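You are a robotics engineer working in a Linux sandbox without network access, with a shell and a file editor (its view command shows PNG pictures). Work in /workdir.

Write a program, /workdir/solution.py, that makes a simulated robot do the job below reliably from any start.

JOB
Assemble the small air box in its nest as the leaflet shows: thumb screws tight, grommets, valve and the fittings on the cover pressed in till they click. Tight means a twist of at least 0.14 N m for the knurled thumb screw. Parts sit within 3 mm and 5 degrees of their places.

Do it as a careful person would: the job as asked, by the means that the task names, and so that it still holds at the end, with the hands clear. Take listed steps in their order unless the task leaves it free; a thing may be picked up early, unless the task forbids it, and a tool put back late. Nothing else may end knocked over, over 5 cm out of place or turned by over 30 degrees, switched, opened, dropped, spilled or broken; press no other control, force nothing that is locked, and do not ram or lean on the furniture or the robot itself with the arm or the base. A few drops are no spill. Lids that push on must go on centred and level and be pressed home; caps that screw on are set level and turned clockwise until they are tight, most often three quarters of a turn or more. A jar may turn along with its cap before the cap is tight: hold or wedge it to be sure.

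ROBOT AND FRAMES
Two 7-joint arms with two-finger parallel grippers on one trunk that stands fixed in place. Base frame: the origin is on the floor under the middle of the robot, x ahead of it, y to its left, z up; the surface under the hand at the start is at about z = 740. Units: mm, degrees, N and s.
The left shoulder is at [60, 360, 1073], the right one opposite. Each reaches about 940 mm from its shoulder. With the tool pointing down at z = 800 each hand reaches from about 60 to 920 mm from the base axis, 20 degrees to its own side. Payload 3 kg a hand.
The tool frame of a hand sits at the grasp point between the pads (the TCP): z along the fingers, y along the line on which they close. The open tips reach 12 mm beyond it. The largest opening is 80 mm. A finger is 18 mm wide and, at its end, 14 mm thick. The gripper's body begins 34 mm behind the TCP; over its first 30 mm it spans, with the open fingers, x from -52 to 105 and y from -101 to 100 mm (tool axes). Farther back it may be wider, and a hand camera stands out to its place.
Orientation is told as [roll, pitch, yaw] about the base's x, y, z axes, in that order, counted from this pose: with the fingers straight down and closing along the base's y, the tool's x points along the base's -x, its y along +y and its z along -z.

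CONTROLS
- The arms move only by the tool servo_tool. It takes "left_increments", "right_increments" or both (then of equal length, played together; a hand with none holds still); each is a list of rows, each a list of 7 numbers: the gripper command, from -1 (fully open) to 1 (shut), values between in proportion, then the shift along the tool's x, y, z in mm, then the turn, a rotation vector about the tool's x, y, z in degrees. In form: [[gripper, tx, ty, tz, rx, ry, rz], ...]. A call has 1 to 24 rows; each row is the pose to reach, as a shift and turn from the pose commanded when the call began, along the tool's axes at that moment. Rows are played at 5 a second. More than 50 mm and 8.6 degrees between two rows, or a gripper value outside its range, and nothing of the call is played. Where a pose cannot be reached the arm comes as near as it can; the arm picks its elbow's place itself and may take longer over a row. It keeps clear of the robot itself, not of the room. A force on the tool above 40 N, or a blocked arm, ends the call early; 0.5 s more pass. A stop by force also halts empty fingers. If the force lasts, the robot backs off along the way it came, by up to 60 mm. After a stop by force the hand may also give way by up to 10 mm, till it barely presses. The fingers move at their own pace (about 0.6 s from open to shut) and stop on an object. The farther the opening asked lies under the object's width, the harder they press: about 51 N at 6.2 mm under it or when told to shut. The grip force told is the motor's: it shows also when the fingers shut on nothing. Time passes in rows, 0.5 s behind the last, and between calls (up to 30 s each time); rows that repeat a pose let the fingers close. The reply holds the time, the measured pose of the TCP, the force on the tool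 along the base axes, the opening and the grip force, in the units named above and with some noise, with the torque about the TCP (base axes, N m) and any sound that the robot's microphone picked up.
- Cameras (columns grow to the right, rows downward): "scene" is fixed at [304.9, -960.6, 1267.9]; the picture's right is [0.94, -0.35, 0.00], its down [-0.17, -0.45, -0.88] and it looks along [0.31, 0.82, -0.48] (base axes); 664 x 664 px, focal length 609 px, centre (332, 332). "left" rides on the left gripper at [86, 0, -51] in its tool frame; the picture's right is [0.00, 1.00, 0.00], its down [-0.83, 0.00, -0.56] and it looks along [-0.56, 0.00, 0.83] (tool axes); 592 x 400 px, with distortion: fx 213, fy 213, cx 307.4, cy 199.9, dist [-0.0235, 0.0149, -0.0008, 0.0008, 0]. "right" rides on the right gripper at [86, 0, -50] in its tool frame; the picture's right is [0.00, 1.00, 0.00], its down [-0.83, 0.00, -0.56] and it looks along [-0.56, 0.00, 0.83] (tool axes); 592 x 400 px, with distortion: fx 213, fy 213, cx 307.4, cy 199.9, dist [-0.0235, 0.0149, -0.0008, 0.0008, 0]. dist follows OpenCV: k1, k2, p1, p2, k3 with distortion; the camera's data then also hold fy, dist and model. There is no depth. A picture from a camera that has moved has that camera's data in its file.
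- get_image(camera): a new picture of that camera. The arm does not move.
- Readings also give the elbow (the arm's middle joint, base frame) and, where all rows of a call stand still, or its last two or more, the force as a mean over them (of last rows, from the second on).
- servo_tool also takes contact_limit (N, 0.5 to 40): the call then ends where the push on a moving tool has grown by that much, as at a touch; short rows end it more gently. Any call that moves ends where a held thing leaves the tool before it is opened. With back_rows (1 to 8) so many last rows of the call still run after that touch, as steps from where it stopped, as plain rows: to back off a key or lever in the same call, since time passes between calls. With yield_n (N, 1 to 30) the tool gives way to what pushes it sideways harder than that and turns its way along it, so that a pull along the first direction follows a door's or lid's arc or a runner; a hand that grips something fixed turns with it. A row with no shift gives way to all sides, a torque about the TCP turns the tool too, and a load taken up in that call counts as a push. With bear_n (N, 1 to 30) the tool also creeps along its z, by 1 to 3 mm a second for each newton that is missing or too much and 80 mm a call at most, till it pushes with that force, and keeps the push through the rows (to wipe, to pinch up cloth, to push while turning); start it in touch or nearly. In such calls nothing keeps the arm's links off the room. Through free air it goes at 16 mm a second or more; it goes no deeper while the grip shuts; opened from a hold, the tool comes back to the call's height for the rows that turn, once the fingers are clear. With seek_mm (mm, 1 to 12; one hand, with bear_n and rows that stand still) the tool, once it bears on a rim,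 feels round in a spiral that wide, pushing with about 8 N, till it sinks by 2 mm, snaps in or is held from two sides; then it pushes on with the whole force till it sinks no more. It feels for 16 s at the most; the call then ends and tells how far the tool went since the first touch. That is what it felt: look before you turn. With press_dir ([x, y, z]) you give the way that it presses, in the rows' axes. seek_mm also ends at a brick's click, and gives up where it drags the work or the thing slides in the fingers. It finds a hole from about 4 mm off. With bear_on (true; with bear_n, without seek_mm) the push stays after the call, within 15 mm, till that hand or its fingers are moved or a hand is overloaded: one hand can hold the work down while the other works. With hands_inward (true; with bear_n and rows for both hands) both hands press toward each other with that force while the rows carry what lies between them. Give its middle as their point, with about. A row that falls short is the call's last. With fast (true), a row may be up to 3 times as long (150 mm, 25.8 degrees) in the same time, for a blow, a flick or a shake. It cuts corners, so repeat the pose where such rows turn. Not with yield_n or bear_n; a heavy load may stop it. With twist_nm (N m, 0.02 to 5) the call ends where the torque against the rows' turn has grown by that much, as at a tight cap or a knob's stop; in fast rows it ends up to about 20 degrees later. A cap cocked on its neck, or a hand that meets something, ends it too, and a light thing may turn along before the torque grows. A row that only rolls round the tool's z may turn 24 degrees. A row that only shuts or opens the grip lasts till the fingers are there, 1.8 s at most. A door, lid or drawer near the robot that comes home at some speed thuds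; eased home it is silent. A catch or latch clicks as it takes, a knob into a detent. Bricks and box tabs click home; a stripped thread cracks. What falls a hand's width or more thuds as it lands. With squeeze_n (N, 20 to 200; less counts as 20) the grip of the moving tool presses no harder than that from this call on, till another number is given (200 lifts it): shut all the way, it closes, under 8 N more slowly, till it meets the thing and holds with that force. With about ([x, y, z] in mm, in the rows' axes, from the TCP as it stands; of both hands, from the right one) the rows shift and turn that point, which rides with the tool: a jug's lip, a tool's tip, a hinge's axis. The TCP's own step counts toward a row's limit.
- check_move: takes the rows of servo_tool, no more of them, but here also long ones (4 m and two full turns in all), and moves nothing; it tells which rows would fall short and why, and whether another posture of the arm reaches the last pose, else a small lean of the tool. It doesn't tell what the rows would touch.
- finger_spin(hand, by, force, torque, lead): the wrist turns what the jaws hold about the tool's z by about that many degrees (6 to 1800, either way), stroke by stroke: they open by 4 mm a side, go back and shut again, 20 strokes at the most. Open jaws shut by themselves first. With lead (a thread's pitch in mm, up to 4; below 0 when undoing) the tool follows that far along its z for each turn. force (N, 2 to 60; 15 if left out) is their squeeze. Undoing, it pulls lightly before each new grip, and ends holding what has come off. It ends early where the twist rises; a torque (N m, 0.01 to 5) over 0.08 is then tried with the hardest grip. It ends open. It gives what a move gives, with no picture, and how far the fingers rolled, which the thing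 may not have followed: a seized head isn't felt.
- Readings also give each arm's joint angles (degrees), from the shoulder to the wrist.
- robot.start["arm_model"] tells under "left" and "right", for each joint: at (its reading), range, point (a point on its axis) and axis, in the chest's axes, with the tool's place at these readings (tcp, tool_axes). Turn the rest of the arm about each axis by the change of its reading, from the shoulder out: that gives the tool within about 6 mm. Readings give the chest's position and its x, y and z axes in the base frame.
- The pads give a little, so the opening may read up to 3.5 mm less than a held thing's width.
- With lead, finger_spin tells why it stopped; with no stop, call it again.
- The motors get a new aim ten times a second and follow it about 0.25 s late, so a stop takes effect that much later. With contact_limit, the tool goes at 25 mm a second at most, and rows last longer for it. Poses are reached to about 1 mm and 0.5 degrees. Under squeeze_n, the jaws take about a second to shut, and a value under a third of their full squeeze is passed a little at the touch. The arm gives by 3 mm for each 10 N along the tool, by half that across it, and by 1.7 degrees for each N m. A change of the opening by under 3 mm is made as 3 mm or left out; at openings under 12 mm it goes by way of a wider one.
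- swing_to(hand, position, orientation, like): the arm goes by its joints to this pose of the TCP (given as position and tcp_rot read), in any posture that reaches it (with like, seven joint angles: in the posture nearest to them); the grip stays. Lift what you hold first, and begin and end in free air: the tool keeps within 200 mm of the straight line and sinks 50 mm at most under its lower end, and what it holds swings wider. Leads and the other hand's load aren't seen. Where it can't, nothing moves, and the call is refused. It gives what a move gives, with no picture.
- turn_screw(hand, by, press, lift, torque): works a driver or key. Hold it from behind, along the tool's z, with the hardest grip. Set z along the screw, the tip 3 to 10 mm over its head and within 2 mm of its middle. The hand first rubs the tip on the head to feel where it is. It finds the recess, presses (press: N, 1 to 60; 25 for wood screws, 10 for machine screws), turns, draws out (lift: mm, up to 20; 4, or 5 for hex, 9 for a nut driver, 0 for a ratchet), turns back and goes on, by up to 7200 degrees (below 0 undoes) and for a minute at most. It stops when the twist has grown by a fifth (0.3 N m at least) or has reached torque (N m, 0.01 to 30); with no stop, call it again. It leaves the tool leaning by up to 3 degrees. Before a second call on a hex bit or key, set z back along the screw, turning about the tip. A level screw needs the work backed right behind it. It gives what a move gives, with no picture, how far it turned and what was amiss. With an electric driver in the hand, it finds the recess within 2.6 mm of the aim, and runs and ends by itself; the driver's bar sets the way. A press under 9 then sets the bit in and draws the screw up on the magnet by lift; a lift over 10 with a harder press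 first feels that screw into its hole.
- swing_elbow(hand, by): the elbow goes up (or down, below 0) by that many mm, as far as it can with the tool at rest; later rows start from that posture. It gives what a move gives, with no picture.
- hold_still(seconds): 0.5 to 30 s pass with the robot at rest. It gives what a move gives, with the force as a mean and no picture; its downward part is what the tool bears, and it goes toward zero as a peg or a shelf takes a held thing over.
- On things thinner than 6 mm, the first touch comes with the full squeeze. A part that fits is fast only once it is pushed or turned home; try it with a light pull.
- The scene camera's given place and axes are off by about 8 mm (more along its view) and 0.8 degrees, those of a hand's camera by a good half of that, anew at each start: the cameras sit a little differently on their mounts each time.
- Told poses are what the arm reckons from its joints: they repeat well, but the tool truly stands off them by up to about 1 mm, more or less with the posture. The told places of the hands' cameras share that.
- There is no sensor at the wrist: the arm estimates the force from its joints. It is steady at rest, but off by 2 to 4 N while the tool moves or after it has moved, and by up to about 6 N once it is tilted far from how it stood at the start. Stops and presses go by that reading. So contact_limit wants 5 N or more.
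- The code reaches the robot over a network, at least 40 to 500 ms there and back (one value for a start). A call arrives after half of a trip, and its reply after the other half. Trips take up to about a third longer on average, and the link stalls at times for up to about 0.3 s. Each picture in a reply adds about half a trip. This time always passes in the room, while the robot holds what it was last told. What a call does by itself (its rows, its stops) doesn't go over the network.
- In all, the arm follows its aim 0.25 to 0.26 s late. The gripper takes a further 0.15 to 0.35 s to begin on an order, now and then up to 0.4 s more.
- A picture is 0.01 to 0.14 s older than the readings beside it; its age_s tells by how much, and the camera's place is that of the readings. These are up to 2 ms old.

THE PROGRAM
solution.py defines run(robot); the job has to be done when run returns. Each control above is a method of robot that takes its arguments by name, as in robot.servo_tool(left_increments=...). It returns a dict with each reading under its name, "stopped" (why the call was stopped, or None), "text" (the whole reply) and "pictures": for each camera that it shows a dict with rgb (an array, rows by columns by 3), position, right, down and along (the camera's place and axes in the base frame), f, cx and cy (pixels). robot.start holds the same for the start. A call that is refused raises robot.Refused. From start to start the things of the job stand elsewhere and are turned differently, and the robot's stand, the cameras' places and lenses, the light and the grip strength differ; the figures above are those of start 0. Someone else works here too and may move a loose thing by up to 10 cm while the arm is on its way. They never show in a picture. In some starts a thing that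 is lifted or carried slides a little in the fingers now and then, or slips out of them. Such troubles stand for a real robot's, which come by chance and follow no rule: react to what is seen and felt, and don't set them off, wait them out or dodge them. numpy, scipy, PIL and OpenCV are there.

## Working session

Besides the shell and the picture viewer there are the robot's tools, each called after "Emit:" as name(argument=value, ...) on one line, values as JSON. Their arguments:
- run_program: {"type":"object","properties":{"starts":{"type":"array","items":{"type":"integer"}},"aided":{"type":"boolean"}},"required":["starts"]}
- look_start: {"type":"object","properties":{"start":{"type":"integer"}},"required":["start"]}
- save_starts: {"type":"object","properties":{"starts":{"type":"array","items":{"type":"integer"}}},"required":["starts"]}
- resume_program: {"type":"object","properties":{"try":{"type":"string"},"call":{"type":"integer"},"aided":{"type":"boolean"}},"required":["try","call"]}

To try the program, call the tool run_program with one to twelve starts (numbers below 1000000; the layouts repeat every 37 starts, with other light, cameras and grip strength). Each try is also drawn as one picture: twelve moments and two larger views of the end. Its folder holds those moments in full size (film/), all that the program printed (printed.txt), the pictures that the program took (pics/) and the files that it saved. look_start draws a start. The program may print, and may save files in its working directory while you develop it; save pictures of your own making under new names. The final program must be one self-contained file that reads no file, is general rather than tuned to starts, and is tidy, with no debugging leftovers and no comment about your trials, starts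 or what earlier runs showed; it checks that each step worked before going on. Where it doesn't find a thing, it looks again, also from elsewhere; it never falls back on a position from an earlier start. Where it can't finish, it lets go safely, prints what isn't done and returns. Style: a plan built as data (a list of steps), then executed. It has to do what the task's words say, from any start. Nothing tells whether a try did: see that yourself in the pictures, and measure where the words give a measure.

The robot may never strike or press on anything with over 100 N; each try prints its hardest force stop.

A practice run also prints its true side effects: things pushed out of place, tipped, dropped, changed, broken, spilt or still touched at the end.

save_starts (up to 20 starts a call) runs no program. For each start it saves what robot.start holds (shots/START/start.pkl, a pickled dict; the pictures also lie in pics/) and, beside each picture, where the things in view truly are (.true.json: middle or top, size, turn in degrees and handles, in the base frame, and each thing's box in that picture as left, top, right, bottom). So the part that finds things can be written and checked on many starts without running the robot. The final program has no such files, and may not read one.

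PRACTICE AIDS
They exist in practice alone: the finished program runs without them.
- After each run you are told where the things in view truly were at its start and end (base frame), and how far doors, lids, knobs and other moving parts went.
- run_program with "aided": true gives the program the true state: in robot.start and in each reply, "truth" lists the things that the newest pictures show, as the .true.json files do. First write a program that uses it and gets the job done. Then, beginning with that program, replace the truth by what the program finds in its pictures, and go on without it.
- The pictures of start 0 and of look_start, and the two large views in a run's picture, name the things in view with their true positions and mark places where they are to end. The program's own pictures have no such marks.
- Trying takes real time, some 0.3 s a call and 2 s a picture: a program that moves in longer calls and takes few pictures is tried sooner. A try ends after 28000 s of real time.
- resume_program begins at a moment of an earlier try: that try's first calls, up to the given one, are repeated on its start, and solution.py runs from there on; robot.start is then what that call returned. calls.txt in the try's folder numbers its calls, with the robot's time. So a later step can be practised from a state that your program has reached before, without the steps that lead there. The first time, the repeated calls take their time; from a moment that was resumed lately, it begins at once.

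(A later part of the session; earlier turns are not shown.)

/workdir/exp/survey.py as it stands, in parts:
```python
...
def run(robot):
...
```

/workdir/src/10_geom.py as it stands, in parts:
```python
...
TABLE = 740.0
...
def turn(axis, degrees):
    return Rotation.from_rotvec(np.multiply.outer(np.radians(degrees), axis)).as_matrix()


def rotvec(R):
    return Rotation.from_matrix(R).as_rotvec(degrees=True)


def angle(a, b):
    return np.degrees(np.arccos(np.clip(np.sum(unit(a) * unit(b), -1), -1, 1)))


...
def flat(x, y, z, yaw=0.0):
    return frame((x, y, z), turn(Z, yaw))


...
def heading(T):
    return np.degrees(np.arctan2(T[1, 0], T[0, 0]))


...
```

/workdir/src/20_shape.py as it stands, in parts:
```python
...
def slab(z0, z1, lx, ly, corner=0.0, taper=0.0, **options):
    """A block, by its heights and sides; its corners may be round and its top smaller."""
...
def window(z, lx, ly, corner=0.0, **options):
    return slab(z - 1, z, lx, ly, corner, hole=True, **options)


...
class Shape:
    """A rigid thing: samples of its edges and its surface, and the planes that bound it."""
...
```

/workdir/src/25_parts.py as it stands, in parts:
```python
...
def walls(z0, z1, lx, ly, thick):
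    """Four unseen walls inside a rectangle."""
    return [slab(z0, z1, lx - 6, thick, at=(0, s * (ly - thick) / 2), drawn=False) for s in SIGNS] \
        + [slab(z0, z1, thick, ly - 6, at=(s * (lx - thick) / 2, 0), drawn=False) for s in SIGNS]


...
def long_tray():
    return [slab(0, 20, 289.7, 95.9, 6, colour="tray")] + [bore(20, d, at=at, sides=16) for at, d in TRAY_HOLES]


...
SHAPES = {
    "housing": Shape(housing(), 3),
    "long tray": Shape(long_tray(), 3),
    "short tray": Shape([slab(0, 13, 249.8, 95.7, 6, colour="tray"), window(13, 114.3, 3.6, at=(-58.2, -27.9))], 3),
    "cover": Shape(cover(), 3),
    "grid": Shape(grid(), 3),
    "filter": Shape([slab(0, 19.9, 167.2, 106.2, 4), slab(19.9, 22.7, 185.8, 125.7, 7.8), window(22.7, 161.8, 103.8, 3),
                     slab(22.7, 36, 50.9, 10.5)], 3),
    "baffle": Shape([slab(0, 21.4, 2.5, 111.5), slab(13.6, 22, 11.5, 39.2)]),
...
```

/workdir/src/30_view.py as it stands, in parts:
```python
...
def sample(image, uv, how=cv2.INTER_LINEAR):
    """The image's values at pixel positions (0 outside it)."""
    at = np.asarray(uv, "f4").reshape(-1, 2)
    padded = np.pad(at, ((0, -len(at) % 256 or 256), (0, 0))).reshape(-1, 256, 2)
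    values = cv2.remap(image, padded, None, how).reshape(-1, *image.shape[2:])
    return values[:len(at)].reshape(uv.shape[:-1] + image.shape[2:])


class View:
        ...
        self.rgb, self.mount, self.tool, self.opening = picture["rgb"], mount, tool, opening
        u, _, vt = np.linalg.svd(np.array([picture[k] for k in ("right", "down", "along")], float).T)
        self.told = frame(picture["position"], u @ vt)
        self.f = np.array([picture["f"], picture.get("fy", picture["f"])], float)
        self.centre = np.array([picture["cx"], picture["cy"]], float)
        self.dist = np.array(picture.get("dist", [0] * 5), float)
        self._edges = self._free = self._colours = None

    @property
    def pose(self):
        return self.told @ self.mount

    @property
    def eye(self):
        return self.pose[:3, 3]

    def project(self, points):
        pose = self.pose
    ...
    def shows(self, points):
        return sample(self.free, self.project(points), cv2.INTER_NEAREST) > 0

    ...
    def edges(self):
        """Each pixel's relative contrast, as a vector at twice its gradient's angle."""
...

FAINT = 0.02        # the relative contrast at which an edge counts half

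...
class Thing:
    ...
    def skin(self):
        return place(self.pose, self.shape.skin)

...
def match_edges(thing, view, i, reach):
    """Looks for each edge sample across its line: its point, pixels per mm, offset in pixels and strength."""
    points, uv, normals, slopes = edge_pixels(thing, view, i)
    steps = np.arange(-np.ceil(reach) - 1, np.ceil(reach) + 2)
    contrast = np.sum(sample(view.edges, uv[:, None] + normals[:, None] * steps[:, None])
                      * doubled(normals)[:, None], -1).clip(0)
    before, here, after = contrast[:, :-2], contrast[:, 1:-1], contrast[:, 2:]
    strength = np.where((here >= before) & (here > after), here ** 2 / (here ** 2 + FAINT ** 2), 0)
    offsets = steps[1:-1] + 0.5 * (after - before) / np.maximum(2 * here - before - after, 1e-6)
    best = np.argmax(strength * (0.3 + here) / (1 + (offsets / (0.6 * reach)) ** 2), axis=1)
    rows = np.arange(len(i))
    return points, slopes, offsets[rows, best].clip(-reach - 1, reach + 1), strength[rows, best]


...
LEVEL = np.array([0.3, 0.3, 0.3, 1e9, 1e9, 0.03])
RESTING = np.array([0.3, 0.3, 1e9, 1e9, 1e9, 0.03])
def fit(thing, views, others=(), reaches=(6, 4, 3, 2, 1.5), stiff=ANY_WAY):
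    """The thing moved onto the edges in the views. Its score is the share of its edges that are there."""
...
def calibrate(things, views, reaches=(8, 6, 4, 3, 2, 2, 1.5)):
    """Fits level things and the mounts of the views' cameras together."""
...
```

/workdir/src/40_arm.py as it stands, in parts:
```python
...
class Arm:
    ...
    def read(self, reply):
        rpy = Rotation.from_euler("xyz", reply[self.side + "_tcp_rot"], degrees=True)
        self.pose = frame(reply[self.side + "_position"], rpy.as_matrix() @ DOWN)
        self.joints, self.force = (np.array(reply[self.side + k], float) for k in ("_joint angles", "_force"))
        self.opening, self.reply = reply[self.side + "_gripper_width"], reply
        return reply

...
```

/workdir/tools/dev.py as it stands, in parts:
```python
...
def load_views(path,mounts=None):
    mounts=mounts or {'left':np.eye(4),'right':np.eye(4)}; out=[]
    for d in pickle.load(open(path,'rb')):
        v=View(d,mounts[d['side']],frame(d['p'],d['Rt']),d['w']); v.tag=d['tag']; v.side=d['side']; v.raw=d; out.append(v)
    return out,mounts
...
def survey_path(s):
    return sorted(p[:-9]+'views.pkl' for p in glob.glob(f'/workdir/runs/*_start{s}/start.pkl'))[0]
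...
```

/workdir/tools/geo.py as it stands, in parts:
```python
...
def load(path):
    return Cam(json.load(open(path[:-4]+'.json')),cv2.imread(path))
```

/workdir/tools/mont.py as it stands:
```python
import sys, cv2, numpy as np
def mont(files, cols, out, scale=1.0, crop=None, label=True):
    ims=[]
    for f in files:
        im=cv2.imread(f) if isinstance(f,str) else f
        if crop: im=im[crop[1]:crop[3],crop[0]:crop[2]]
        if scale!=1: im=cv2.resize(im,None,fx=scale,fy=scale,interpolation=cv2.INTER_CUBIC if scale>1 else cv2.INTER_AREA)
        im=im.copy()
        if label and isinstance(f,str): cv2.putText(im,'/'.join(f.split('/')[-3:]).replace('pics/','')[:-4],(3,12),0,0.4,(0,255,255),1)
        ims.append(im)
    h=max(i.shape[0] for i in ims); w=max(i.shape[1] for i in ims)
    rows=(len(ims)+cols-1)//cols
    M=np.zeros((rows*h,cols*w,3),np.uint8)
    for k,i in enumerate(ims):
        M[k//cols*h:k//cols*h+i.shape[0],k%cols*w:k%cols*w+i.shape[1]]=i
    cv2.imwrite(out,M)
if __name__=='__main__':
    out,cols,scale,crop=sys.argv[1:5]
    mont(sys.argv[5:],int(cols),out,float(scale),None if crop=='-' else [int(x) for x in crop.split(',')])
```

View /workdir/v/b.png

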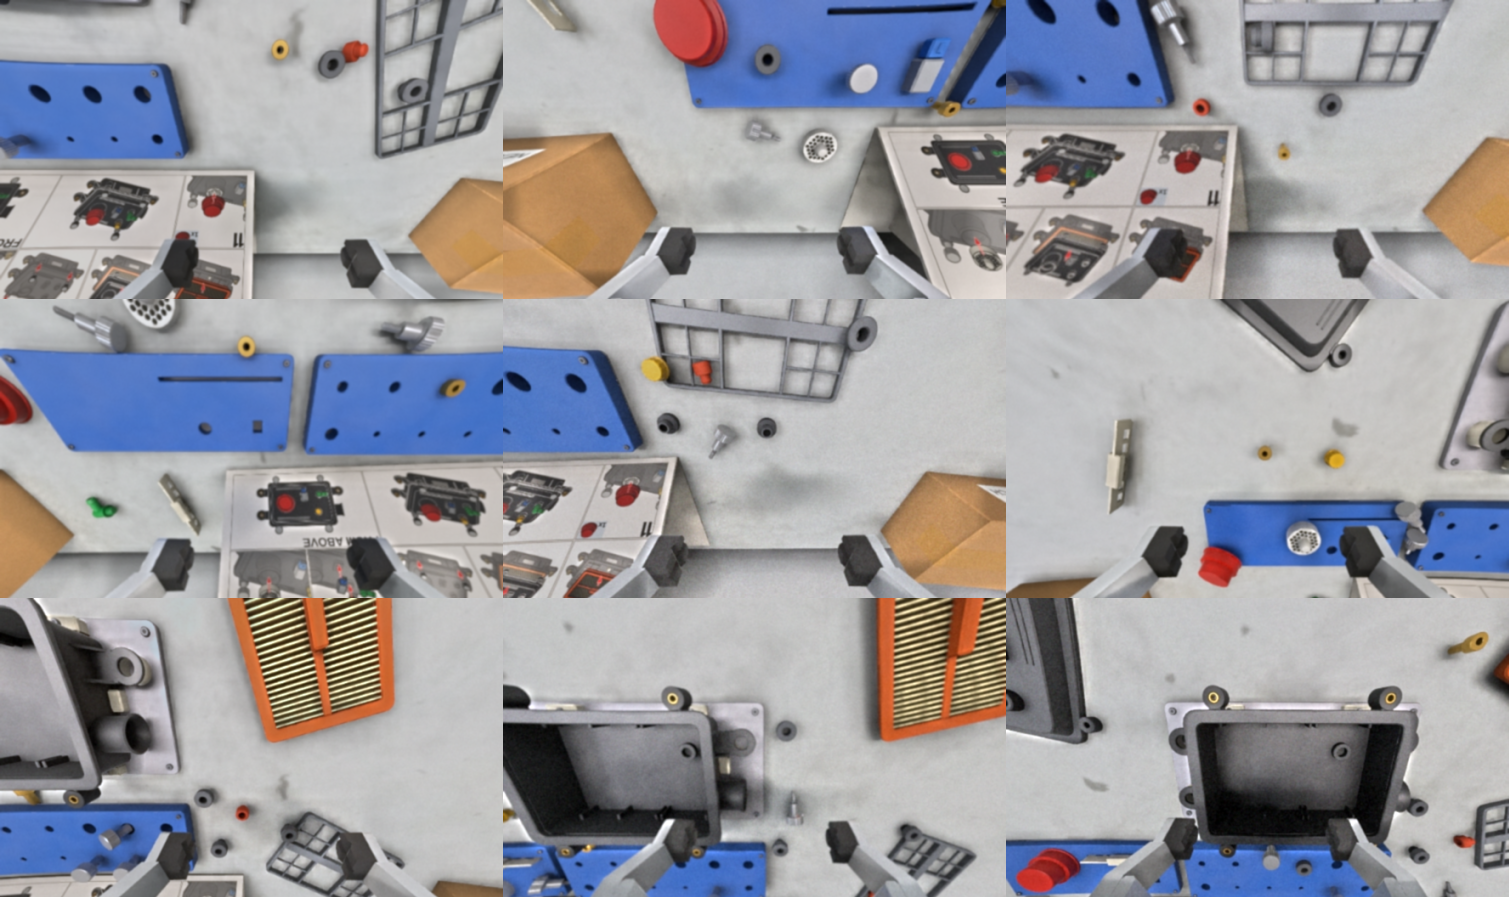

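```bash
cd /workdir && python3 - <<'E'
import re
p='src/30_view.py'; s=open(p).read()
old=s[s.index("    @property\n    def edges(self):"):s.index("FAINT = 0.02")]
new='''    def edges(self, uv):
        """The relative contrast at pixels, as a vector at twice the gradient's angle."""
        if self._edges is None:
            image = cv2.GaussianBlur(self.rgb.astype("f4"), (0, 0), 0.6)
            gx, gy = (cv2.Scharr(image, -1, *d, scale=1 / 32) for d in ((1, 0), (0, 1)))
            doubled = np.dstack([(gx * gx - gy * gy).mean(2), (2 * gx * gy).mean(2)])
            level = cv2.blur(image.mean(2), (5, 5)) + 60
            doubled /= (np.sqrt(np.hypot(doubled[..., 0], doubled[..., 1]) + 1e-6) * level)[..., None]
            self._edges = (doubled * 1e4).astype("i2")
        return sample(self._edges, uv) * np.float32(1e-4)

    def colours(self, uv):
        """The colours at pixels, relative to the bare table in the same light."""
        if self._colours is None:
            image = cv2.GaussianBlur(self.rgb.astype("f4"), (0, 0), 0.7)
            grey = image[:260:4, ::4].reshape(-1, 3)
            grey = grey[grey.min(1) >= min(0.72, np.percentile(grey.min(1) / (grey.max(1) + 1), 90)) * grey.max(1)]
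            image /= np.median(grey[grey.sum(1) >= np.percentile(grey.sum(1), 60)], 0) + 1
            light = cv2.morphologyEx(cv2.blur(image.max(2), (5, 5)), cv2.MORPH_CLOSE, np.ones((51, 51), "u1"))
            self._colours = (160 * image / cv2.blur(light, (15, 15)).clip(0.65, 1.2)[..., None]).clip(0, 255).astype("u1")
        return sample(self._colours, uv) / np.float32(160)

    @property
    def pixels(self):
        return np.dstack(np.meshgrid(*map(np.arange, self.rgb.shape[1::-1])))


'''
s=s.replace(old,new).replace("np.sum(sample(view.edges, uv[:, None] + normals[:, None] * steps[:, None])\n                      * doubled","np.sum(view.edges(uv[:, None] + normals[:, None] * steps[:, None])\n                      * doubled")
open(p,'w').write(s)
E
cat > src/50_find.py <<'E'

# ------------------------------------------------------------- finding things

# A colour: red, green and blue as shares of the largest, their tolerance, and the range of the largest.
COLOURS = {
    "blue": ((0.36, 0.54, 1), 0.27, 0.0, 2.0),
    "black": ((1, 1, 1), 0.3, 0.0, 0.68),
    "orange": ((1, 0.6, 0.35), 0.3, 0.2, 2.0),
}
BENCH = (260, 1040, -680, 680)      # where things may lie: the least and greatest x and y


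def has_colour(colours, name):
    hue, tolerance, darkest, lightest = COLOURS[name]
    value = colours.max(-1)
    miss = np.linalg.norm((colours + 0.05) / (value[..., None] + 0.05) - np.array(hue, "f4"), axis=-1)
    return (miss < tolerance) & (value >= darkest) & (value <= lightest)


def lattice(box, heights, step):
    return np.stack(np.meshgrid(np.arange(box[0], box[1], step), np.arange(box[2], box[3], step), heights,
                                indexing="ij"), -1).astype("f4")


def vote(views, points, test):
    """For each point, the share of the views near it in which test(view, pixels) holds."""
    shape, points = points.shape[:-1], points.reshape(-1, 3)
    yes, asked = np.zeros(len(points)), np.full(len(points), 0.02)
    for view in views:
        distance = np.linalg.norm(points - view.eye.astype("f4"), axis=1)
        i = np.flatnonzero(distance < 380)
        uv = view.project(points[i])
        shown = sample(view.free, uv, cv2.INTER_NEAREST) > 0
        i, weights = i[shown], (200 / distance[i[shown]]) ** 2
        yes[i] += weights * test(view, uv[shown])
        asked[i] += weights
    return (yes / asked).reshape(shape)


def peaks(values, size, least):
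    """The indices of the local maxima, the highest first."""
    at = np.argwhere((values == ndimage.maximum_filter(values, size)) & (values > least))
    return at[np.argsort(-values[tuple(at.T)])]


def nearest_views(thing, views, count=6):
    shown = [v for v in views if v.shows(thing.skin[::9]).mean() > (0.75 if thing.shape.radius < 45 else 0.35)]
    return sorted(shown, key=lambda v: np.linalg.norm(v.eye - thing.middle))[:count]


def find_large(kind, views, others=(), box=BENCH, step=3.0):
    """The best match for a large thing that lies flat on the table."""
    colour, height = LARGE[kind]
    shape, points = SHAPES[kind], lattice(box, [TABLE + height], step)
    seen = vote(views, points, lambda view, uv: has_colour(view.colours(uv), colour))[..., 0].astype("f4")
    half, yaws, fits = int(shape.radius / step) + 6, np.arange(0, 360, 4.0), []
    for yaw in yaws:
        cells = np.round(shape.skin[shape.skin_colours != "steel"] @ turn(Z, yaw).T / step).astype(int) + half
        inside = np.zeros((2 * half + 1,) * 2, "u1")
        inside[cells[:, 0], cells[:, 1]] = 1
        inside = cv2.morphologyEx(inside, cv2.MORPH_CLOSE, np.ones((3, 3), "u1"))
        around = cv2.dilate(inside, np.ones((9, 9), "u1")) - inside
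        fits.append(cv2.filter2D(seen, -1, inside / inside.sum() - around / around.sum(), borderType=cv2.BORDER_CONSTANT))
    found = []
    for k, i, j in peaks(np.array(fits), (15, 15, 15), 0.1)[:8]:
        thing = Thing(kind, shape, flat(*points[i, j, 0, :2], TABLE, yaws[k]))
        found.append(fit(thing, nearest_views(thing, views, 5), others, (9, 7, 5, 4, 3, 2), RESTING))
    return max(found, key=lambda t: t.score, default=None)


LARGE = {"long tray": ("blue", 16), "short tray": ("blue", 11), "housing": ("black", 50), "cover": ("black", 10),
         "grid": ("black", 5), "filter": ("orange", 20)}
E
cat > /tmp/a.py <<'E'
import sys; sys.path.insert(0,'/workdir/tools')
from dev import *
by=pickle.load(open('v/truth_all.pkl','rb'))
NAME={'grid':'support grid','filter':'small filter element','cover':'small air box cover'}
for s in map(int,sys.argv[1:]):
    V,M=load_views(survey_path(s)); t0=time.process_time(); W={}
    for k in LARGE:
        W[k]=t=find_large(k,V,list(W.values()))
        if k=='housing':
            print('   pre',[round(t.score,2) for t in W.values()],end=' ')
            st=list(W.values()); vs=list({id(v):v for t in st for side in('left','right') for v in nearest_views(t,[u for u in V if u.side==side],6)}.values())
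            calibrate(st,vs)
            for t in st: t.score=fit(t,nearest_views(t,V),st,(1.5,),LEVEL).score
    print(s,'%.1fs'%(time.process_time()-t0),[(m[:3,3],rotvec(m[:3,:3])) for m in M.values()])
    for k,t in W.items():
        tr=[x for s2,x in by.get(NAME.get(k),[]) if s2==s]
        print('   ',k,t.pose[:3,3],'%.1f %.2f'%(heading(t.pose),t.score),*[(x['centre'],x['yaw']) for x in tr])
E
time python3 /tmp/a.py 0 1 5
```

```text
   pre [np.float64(0.23), np.float64(0.27), np.float64(0.23)] 0 15.7s [(array([-1.34, -1.65,  1.35]), array([ 0.11, -0.14,  0.31])), (array([ 2.07,  2.64, -4.62]), array([-0.08, -0.56,  0.03]))]
    long tray [ 772.29 -217.9   740.77] 90.1 0.27
    short tray [ 775.3  -339.23  735.69] -90.3 0.86
    housing [609.78 -48.98 735.99] -90.0 0.61
    cover [ 537.82 -381.72  740.  ] 116.2 0.35 ([539.0, -384.0, 769.0], 116.0)
    grid [714.22 356.35 740.  ] -96.6 0.39 ([715.0, 354.0, 744.0], -97.0)
    filter [ 937.06 -618.17  740.  ] 3.6 0.16 ([417.0, 272.0, 758.0], -96.0)
   pre [np.float64(0.38), np.float64(0.57), np.float64(0.28)] 1 15.6s [(array([ 1.01, -3.01, -0.53]), array([ 0.14,  0.09, -0.  ])), (array([  4.4 ,   2.14, -10.15]), array([-0.06, -0.36, -0.18]))]
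    long tray [726.12 -50.91 739.25] 90.0 0.75
    short tray [725.12 -70.31 746.94] 90.0 0.50
    housing [560.69 -50.6  740.12] -90.1 0.69
    cover [ 425.08 -340.54  740.  ] 166.6 0.67 ([424.0, -340.0, 769.0], 167.0)
    grid [643.22 302.5  740.  ] -71.9 0.57 ([642.0, 303.0, 744.0], -72.0)
    filter [ 893.18 -624.17  740.  ] 4.1 0.23 ([447.0, 255.0, 758.0], 63.0)
   pre [np.float64(0.3), np.float64(0.53), np.float64(0.23)] 5 15.8s [(array([-4.35, -5.42,  3.87]), array([ 0.54,  0.06, -0.08])), (array([ 2.88, -3.56,  6.86]), array([-0.55, -0.9 , -0.72]))]
    long tray [ 775.19 -314.6   728.03] -89.9 0.48
    short tray [ 774.93 -290.74  736.08] 90.0 0.68
    housing [609.57  -0.61 736.85] -89.9 0.69
    cover [ 473.26 -317.58  740.  ] -138.3 0.39 ([474.0, -317.0, 769.0], -138.0)
    grid [730.96 405.22 740.  ] -161.2 0.36 ([733.0, 405.0, 744.0], -161.0)
    filter [946.06 547.63 740.  ] -6.1 0.19 ([542.0, 282.0, 758.0], 89.0)
real	0m41.285s
user	0m48.036s
sys	0m0.752s
```

```bash
cd /workdir && cat > /tmp/p.py <<'E'
import sys; sys.path.insert(0,'/workdir/tools')
from dev import *
import cProfile,pstats
V,M=load_views(survey_path(0))
cProfile.run("t=find_large('housing',V); t=find_large('filter',V)",'/tmp/prof')
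pstats.Stats('/tmp/prof').sort_stats('tottime').print_stats(12)
P=lattice(BENCH,[760],3.0)
ims=[(vote(V,P,lambda view,uv:has_colour(view.colours(uv),c))[::-1,::-1,0]*255).astype('u1')[...,None].repeat(3,2) for c in COLOURS]
mont(ims,3,'v/b.png',1.1)
E
export OMP_NUM_THREADS=1 OPENBLAS_NUM_THREADS=1; python3 /tmp/p.py | cut -c1-150 | tail -20
```

```text
         250535 function calls in 5.126 seconds

   Ordered by: internal time
   List reduced from 271 to 12 due to restriction <12>

   ncalls  tottime  percall  cumtime  percall filename:lineno(function)
     5228    1.120    0.000    1.120    0.000 {method 'reduce' of 'numpy.ufunc' objects}
      180    1.083    0.006    1.083    0.006 {filter2D}
        6    0.781    0.130    0.781    0.130 {built-in method scipy.ndimage._nd_image.min_or_max_filter1d}
     2599    0.256    0.000    0.317    0.000 /workdir/src/30_view.py:42(project)
      384    0.149    0.000    0.903    0.002 /workdir/src/30_view.py:157(match_edges)
        2    0.137    0.068    1.477    0.739 /workdir/src/50_find.py:25(vote)
     1810    0.120    0.000    0.122    0.000 /workdir/src/10_geom.py:57(place)
       80    0.117    0.001    0.894    0.011 /workdir/src/30_view.py:86(colours)
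      206    0.106    0.001    0.106    0.001 {method 'reduceat' of 'numpy.ufunc' objects}
      220    0.095    0.000    0.095    0.000 {morphologyEx}
     5915    0.092    0.000    0.092    0.000 {built-in method numpy.array}
        2    0.091    0.046    5.126    2.563 /workdir/src/50_find.py:51(find_large)
```

View /workdir/v/b.png

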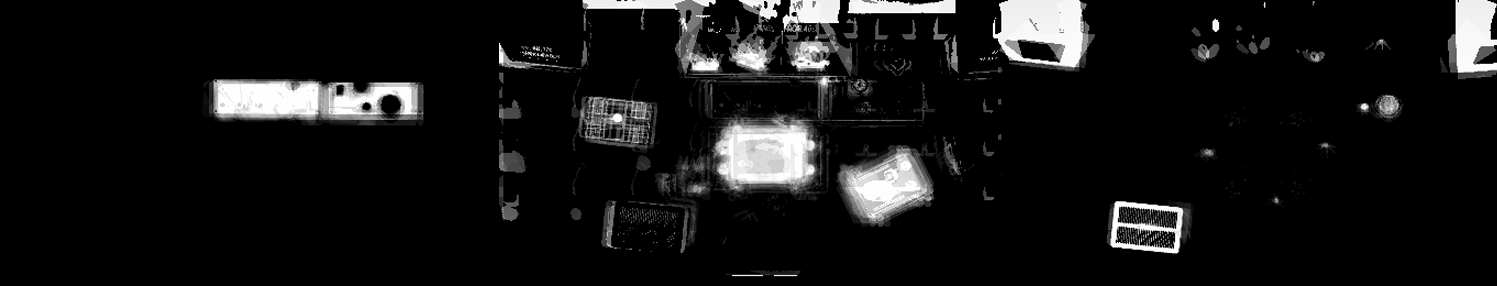

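```bash
cd /workdir && python3 - <<'E'
p='src/25_parts.py'; s=open(p).read()
s=s.replace('''    "filter": Shape([slab(0, 19.9, 167.2, 106.2, 4), slab(19.9, 22.7, 185.8, 125.7, 7.8), window(22.7, 161.8, 103.8, 3),
                     slab(22.7, 36, 50.9, 10.5)], 3),''','''    "filter": Shape([slab(0, 19.9, 167.2, 106.2, 4, colour="paper"), slab(19.9, 22.7, 185.8, 125.7, 7.8, solid=False),
                     window(22.7, 161.8, 103.8, 3), *walls(19.9, 22.7, 185.8, 125.7, 11.5),
                     slab(19.9, 22.7, 162, 8, drawn=False), slab(22.7, 36, 50.9, 10.5)], 3),''').replace(', colour="tray"','')
open(p,'w').write(s)
p='src/50_find.py'; s=open(p).read()
s=s[:s.index("def find_large")]+'''LARGE = {"housing": ("black", 50), "cover": ("black", 10), "grid": ("black", 5), "filter": ("orange", 20)}


def find_large(kind, views, others=(), box=BENCH, step=3.5):
    """The best match for a large thing that lies flat on the table."""
    colour, height = LARGE[kind]
    shape, points = SHAPES[kind], lattice(box, [TABLE + height], step)
    seen = vote(views, points, lambda view, uv: has_colour(view.colours(uv), colour))[..., 0].astype("f4")
    half, yaws, match = int(shape.radius / step) + 5, np.arange(0, 180, 4.0), []
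    for yaw in yaws:
        cells = np.round(shape.skin[shape.skin_colours == ""] @ turn(Z, yaw).T / step).astype(int) + half
        inside = np.zeros((2 * half + 1,) * 2, "u1")
        inside[cells[:, 0], cells[:, 1]] = 1
        around = cv2.dilate(inside, np.ones((7, 7), "u1")) - inside
        match.append(cv2.filter2D(seen, -1, inside / inside.sum() - around / around.sum(), borderType=cv2.BORDER_CONSTANT))
    found = []
    for i, j in peaks(np.max(match, 0), 21, 0.05)[:4]:
        for flip in (0, 180) if kind in ("housing", "cover") else (0,):
            thing = Thing(kind, shape, flat(*points[i, j, 0, :2], TABLE, yaws[np.argmax([m[i, j] for m in match])] + flip))
            found.append(fit(thing, nearest_views(thing, views, 4), others, (9, 7, 5, 4, 3, 2), RESTING))
    return max(found, key=lambda t: t.score, default=None)


def find_station(views):
    """The housing in its nest and the two trays behind it. The cameras' mounts are corrected on them."""
    box = find_large("housing", views)
    if box is None:
        return []
    station = [box] + [Thing(kind, SHAPES[kind], box.pose @ flat(x, 165, 0)) for kind, x in (("long tray", 0), ("short tray", 290))]
    mounts = {id(v.mount) for v in views}
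    used = {v for t in station for m in mounts for v in nearest_views(t, [v for v in views if id(v.mount) == m], 6)}
    calibrate(station, [v for v in views if v in used])
    return [fit(t, nearest_views(t, views), station, (1.5,), RESTING) for t in station]
'''
s=s.replace('"orange": ((1, 0.6, 0.35), 0.3, 0.2, 2.0)','"orange": ((1, 0.5, 0.3), 0.22, 0.2, 2.0)')
open(p,'w').write(s)
E
cat > /tmp/a.py <<'E'
import sys; sys.path.insert(0,'/workdir/tools')
from dev import *
by=pickle.load(open('v/truth_all.pkl','rb'))
NAME={'grid':'support grid','filter':'small filter element','cover':'small air box cover'}
for s in map(int,sys.argv[1:]):
    V,M=load_views(survey_path(s)); t0=time.process_time(); W=find_station(V)
    for k in NAME:
        t=find_large(k,V,W); W.append(fit(t,nearest_views(t,V),W,(2,1.5),LEVEL))
    print(s,'%.0fs'%(time.process_time()-t0),end=' ')
    for t in W:
        tr=[x for s2,x in by.get(NAME.get(t.kind),[]) if s2==s]
        if tr: print(t.kind[0],np.round(t.pose[:3,3]-[*tr[0]['centre'][:2],740],1),'%.1f %.2f'%((heading(t.pose)-tr[0]['yaw']+90)%180-90 if t.kind!='cover' else heading(t.pose)-tr[0]['yaw'],t.score),end='|')
        else: print(t.kind[0],np.round(t.pose[:3,3]-(W[0].pose[:3,3] if t is not W[0] else 0),1),'%.2f'%t.score,end='|')
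    print(flush=True)
    pickle.dump((M,[(t.kind,t.pose) for t in W]),open(f'v/large{s}.pkl','wb'))
E
export OMP_NUM_THREADS=1 OPENBLAS_NUM_THREADS=1; (python3 /tmp/a.py $(seq 0 2 36) > /tmp/o1 &  python3 /tmp/a.py $(seq 1 2 36) >/tmp/o2; wait); cat /tmp/o1 /tmp/o2 | sort -n | tr -s ' '
```

```text
0 6s h [609.8 -48.9 737.2] 0.61|l [165.3 -0.1 -1. ] 0.78|s [ 164.9 -290.5 -0.8] 0.78|g [-0.4 2.7 -1.4] 0.2 0.44|f [-0.2 1.1 -2.5] -0.1 0.64|c [-0.5 1.1 -2.6] -0.0 0.69|
1 7s h [560.8 -50.9 739.9] 0.45|l [165.1 -0.2 -0.9] 0.56|s [ 165.3 -291.4 -1.9] 0.47|g [ 1.3 -0.6 -0.5] 0.1 0.56|f [ 1. -0.8 -0.1] 0.1 0.71|c [ 1.6 -2.6 -1.8] -0.4 0.47|
2 6s h [561.5 48.9 737.8] 0.52|l [165. -0.6 -0.8] 0.64|s [ 176.1 -284. -2.8] 0.07|g [ 0.6 -0.9 -1.6] 0.0 0.49|f [ 2.1 -0.9 -2. ] 0.1 0.67|c [ 1.2 -3.3 -0.8] -0.4 0.36|
3 6s h [610.8 100.2 737.5] 0.66|l [165.6 -0.1 -1.1] 0.76|s [ 165.3 -289.8 -1. ] 0.62|g [ 1. 0.2 -1.6] 0.3 0.47|f [ 1.3 0.3 -2.5] -0.5 0.73|c [ 0.3 0.4 -2.6] -0.6 0.65|
4 6s h [561.3 50.3 738.8] 0.58|l [165.3 -0.1 -0.9] 0.76|s [ 165. -290.7 -1.1] 0.68|g [ 0.9 -0.2 -0.7] 0.2 0.48|f [ 1.5 0.6 -1.2] -0.0 0.69|c [ 1. -0.5 -0.7] -0.4 0.65|
5 6s h [609.6 -0.6 737.4] 0.69|l [165.3 -0.1 -0.8] 0.74|s [ 165.2 -290. -0.9] 0.78|g [-1.3 -1.5 -2. ] -0.3 0.47|f [-0.4 -1.1 -2.5] 0.4 0.66|c [-0.5 -0.6 -2.2] -0.4 0.66|
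6 6s h [559.3 51.6 738.4] 0.58|l [165.4 -0.1 -1.3] 0.67|s [ 165. -290.7 -1.1] 0.76|g [-1.5 1.2 -1.6] 0.4 0.52|f [-0.7 1.3 -1.2] -0.2 0.68|c [-1.2 1.3 -0.7] -0.1 0.66|
7 6s h [560.5 -50.8 739.3] 0.67|l [165.2 -0.1 -0.8] 0.81|s [ 165.1 -290.1 -0.9] 0.71|g [ 1.5 -0.5 -0.9] -0.2 0.48|f [ 1.1 -0.7 -0.7] 0.5 0.69|c [ 0.6 -0.7 -0.4] 0.3 0.70|
8 6s h [559.9 101.5 738.5] 0.61|l [165.3 0.1 -1.1] 0.78|s [ 164.7 -290.3 -1.2] 0.65|g [-0. 0.9 -0.9] 0.1 0.44|f [-0.1 1.7 -1.8] 0.4 0.67|c [-0.5 1.1 -1. ] -0.3 0.65|
9 7s h [558.5 -51. 740. ] 0.35|l [165.5 0.1 -1.6] 0.47|s [ 162.4 -287.8 0.5] 0.35|g [-1.3 -0.3 -0.2] 0.4 0.48|f [-1.4 -1.2 -0.2] -0.3 0.69|c [-8.8 2.3 0.5] -0.2 0.48|
10 6s h [560.1 49.7 738.8] 0.56|l [165.4 -0.1 -1. ] 0.76|s [ 165.3 -289.3 -1.2] 0.64|g [ 0.2 -1.2 -1.3] 0.4 0.54|f [ 0.7 -0.4 -1.2] -0.4 0.73|c [ 0.3 0.5 -0.9] -0.1 0.65|
11 6s h [609.6 0.6 737.9] 0.64|l [165.3 -0. -0.8] 0.73|s [ 165.4 -290.3 -0.9] 0.70|g [-0.1 1.4 -2. ] -0.1 0.55|f [-0.3 0.4 -1.9] -0.5 0.69|c [ 0.2 0.5 -1.6] 0.4 0.69|
12 6s h [560.3 98.7 738.4] 0.65|l [165.1 -0.1 -0.7] 0.80|s [ 165.1 -289.9 -0.9] 0.78|g [-0.4 -0.6 -1.7] -0.1 0.53|f [ 0.8 -0.7 -1.8] -0.1 0.73|c [-0.1 -1.1 -1.5] -0.3 0.65|
13 6s h [560. 101. 738.8] 0.63|l [165.3 -0.2 -0.8] 0.74|s [ 165.2 -290.6 -1. ] 0.70|g [ 0.5 1.5 -1.2] -0.2 0.50|f [-0.6 1. -1.2] -0.1 0.67|c [-0.3 1. -1.1] -0.3 0.65|
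14 6s h [563.7 -46.7 723.7] 0.30|l [165.7 0.4 -0.9] 0.31|s [ 163.9 -289.3 -0.7] 0.46|g [-7.3 4.1 -0.6] -0.1 0.20|f [-0.9 6.8 -0.1] -0.1 0.24|c [-7.8 8.5 -1. ] -0.5 0.22|
15 6s h [558.8 48.9 738.2] 0.68|l [165.1 -0. -1.1] 0.82|s [ 164.6 -290.3 8.3] 0.34|g [-1.3 -1.4 -1.4] -0.0 0.52|f [-1.2 -1.1 -1.4] -0.1 0.70|c [-0.9 -1. -1.4] -0.0 0.70|
16 6s h [609.7 100.8 737.8] 0.64|l [165.3 -0.3 -0.9] 0.79|s [ 165.4 -290.2 -0.9] 0.75|g [ 0.6 0.8 -2.2] 0.4 0.53|f [-0.4 0.5 -2.3] -0.2 0.71|c [ 0.3 0.5 -1.8] -0.4 0.64|
17 6s h [560.9 100.4 739.2] 0.65|l [165.2 -0.3 -0.9] 0.81|s [ 164.8 -290.4 -1.3] 0.69|g [ 1.6 0.3 -1.1] -0.5 0.53|f [ 0.6 0.6 -0.8] 0.2 0.66|c [ 0.1 0.5 -0. ] 0.2 0.72|
18 6s h [561.1 -49.9 738.7] 0.64|l [165.2 -0.1 -0.9] 0.73|s [ 173.6 -286.5 2.8] 0.15|g [ 1.2 -0.1 -1. ] 0.4 0.51|f [ 1.1 0.6 -1.2] 0.1 0.70|c [ 0.7 -0.1 -0.8] 0.4 0.62|
19 6s h [559.7 -50.7 739.5] 0.60|l [165.2 -0.2 -1. ] 0.68|s [ 165. -290.2 -1.2] 0.68|g [-0.4 -0.3 -0.6] -0.1 0.53|f [-1.1 -0.5 -0.1] -0.4 0.72|c [-0.5 -0.7 -0.5] -0.5 0.62|
20 6s h [558.5 0.5 739.2] 0.55|l [164.6 0.2 -0.7] 0.73|s [ 165.8 -290.2 -1.8] 0.62|g [-2.5 -0.3 -0.5] -0.2 0.42|f [-2.1 0.3 -0.3] 0.5 0.60|c [-1. 0.4 -0.8] -0.1 0.65|
21 6s h [560. -1.2 738.8] 0.64|l [165.2 -0.2 -1. ] 0.76|s [ 164.9 -290. -0.9] 0.71|g [-0.4 -2. -1.5] 0.1 0.47|f [-0.8 -1.6 -0.8] 0.3 0.63|c [ 0.1 -0.7 -0.6] -0.4 0.70|
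22 6s h [560.5 0.3 737.6] 0.61|l [165.6 -0. -1.2] 0.68|s [ 165. -290.4 -1.2] 0.60|g [ 0.6 0.4 -1.4] 0.1 0.53|f [ 1. 0.1 -2.1] -0.7 0.60|c [ 0.1 -0.3 -1.5] -0.4 0.60|
23 7s h [563.4 152.1 741.4] 0.51|l [164.8 -0.1 -0.1] 0.62|s [ 164.2 -290.1 -0.4] 0.37|g [3. 2.2 1.1] 0.2 0.43|f [3.6 2.3 1.1] 0.3 0.71|c [1.9 3.2 1. ] -0.6 0.52|
24 7s h [608.9 -0.7 737.1] 0.48|l [165.5 0.1 -1. ] 0.48|s [ 165.4 -291.9 -2.5] 0.28|g [-1.9 -0.1 -2. ] -0.3 0.47|f [-1.6 -0.2 -2.9] -0.1 0.70|c [-4.3 1.8 1.4] 0.7 0.36|
25 6s h [563.8 54. 746.5] 0.39|l [164.3 -0.1 -0.4] 0.44|s [ 167.6 -293. -4.4] 0.48|g [4.6 5.5 2.2] -0.0 0.40|f [3.8 6.2 0.3] -0.2 0.27|c [ 6.7 -2.1 -0.7] 0.4 0.49|
26 6s h [561.1 50.1 739.6] 0.67|l [165.3 -0.1 -0.9] 0.76|s [ 165.1 -290.5 -1.3] 0.64|g [ 0.1 -0.1 -0.6] -0.3 0.56|f [ 1.3 -0.4 -0.3] 0.4 0.76|c [ 0.7 -0. 0.2] -0.3 0.67|
27 6s h [558.6 49.8 738.9] 0.61|l [165.3 -0.1 -1.2] 0.78|s [ 165.6 -287.4 -1.9] 0.66|g [-1.9 -0.8 -0.5] -0.0 0.43|f [-1.9 -0.6 -0.9] -0.3 0.67|c [-1.9 -0.7 -0.5] 0.5 0.67|
28 7s h [610.6 -0.7 736.7] 0.64|l [165.2 0. -1.1] 0.73|s [ 164.7 -290.3 -0.7] 0.70|g [ 0.3 -0.7 -1.8] -0.3 0.43|f [ 0.6 -0.2 -2.6] 0.4 0.63|c [-0.1 -0.1 -2.4] -0.3 0.68|
29 6s h [566.9 -43.9 754.8] 0.20|l [-163.7 -4.9 0.4] 0.02|s [-172.1 284.9 3. ] 0.07|g [5.7 1.6 1.3] -0.2 0.43|f [7. 1.3 1.9] 0.2 0.39|c [2.6 1.5 0.3] -359.7 0.22|
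30 6s h [559.8 49.1 739.5] 0.68|l [165.3 -0.1 -1.1] 0.79|s [ 165.7 -289.9 -1.5] 0.67|g [-0.2 -1.3 -0.7] -0.1 0.56|f [-0.3 -0.7 -0.2] -0.4 0.71|c [ 0.4 -1. -0.7] 0.6 0.70|
31 6s h [610.1 -50.7 737.9] 0.63|l [165.3 -0.1 -0.8] 0.74|s [ 165. -290.1 -0.8] 0.75|g [-0.1 -0.8 -1.2] 0.6 0.46|f [ 0.1 -0.7 -2.4] 0.4 0.73|c [-0. -1. -1.6] 0.2 0.63|
32 6s h [559.7 -50.6 738.9] 0.66|l [165.3 0.2 -1.1] 0.75|s [ 165.4 -289.9 -1.2] 0.82|g [-1. -1.7 -1.1] 0.1 0.51|f [-0.6 -1.2 -0.6] -0.3 0.65|c [-0. -0.8 -1. ] 0.2 0.69|
33 6s h [609.5 49.3 737.3] 0.62|l [165.4 -0.3 -0.8] 0.76|s [ 172.2 -290. -0.7] 0.29|g [-1.6 -1.6 -1.6] -0.1 0.49|f [-1.1 -1.4 -2.3] 0.1 0.71|c [-0.8 -1.2 -2.4] 0.2 0.65|
34 6s h [608.8 99.1 739.3] 0.65|l [165.1 -0.1 -0.9] 0.73|s [ 165.5 -289.1 -1.4] 0.67|g [-0.9 -1.1 -0.8] 0.5 0.58|f [-2. -0.9 -0.7] -0.1 0.70|c [-0.4 -1.1 -0.9] 0.2 0.64|
35 6s h [610. 50.4 737.6] 0.67|l [165.5 -0.2 -1.2] 0.72|s [ 164.8 -290.3 -1.2] 0.63|g [ 0.2 0.7 -1.5] 0.2 0.49|f [ 0.7 0.5 -2.3] -0.5 0.71|c [-0.3 0.5 -2.1] -0.0 0.68|
36 6s h [558.4 -0.4 738.5] 0.67|l [165.5 -0.2 -1.3] 0.78|s [ 165.3 -289.7 -1.2] 0.64|g [-0.2 -0.7 -2.1] -0.4 0.56|f [-1.2 -0.3 -1.6] 0.2 0.72|c [-1.4 0.2 -0.9] -0.1 0.71|
```

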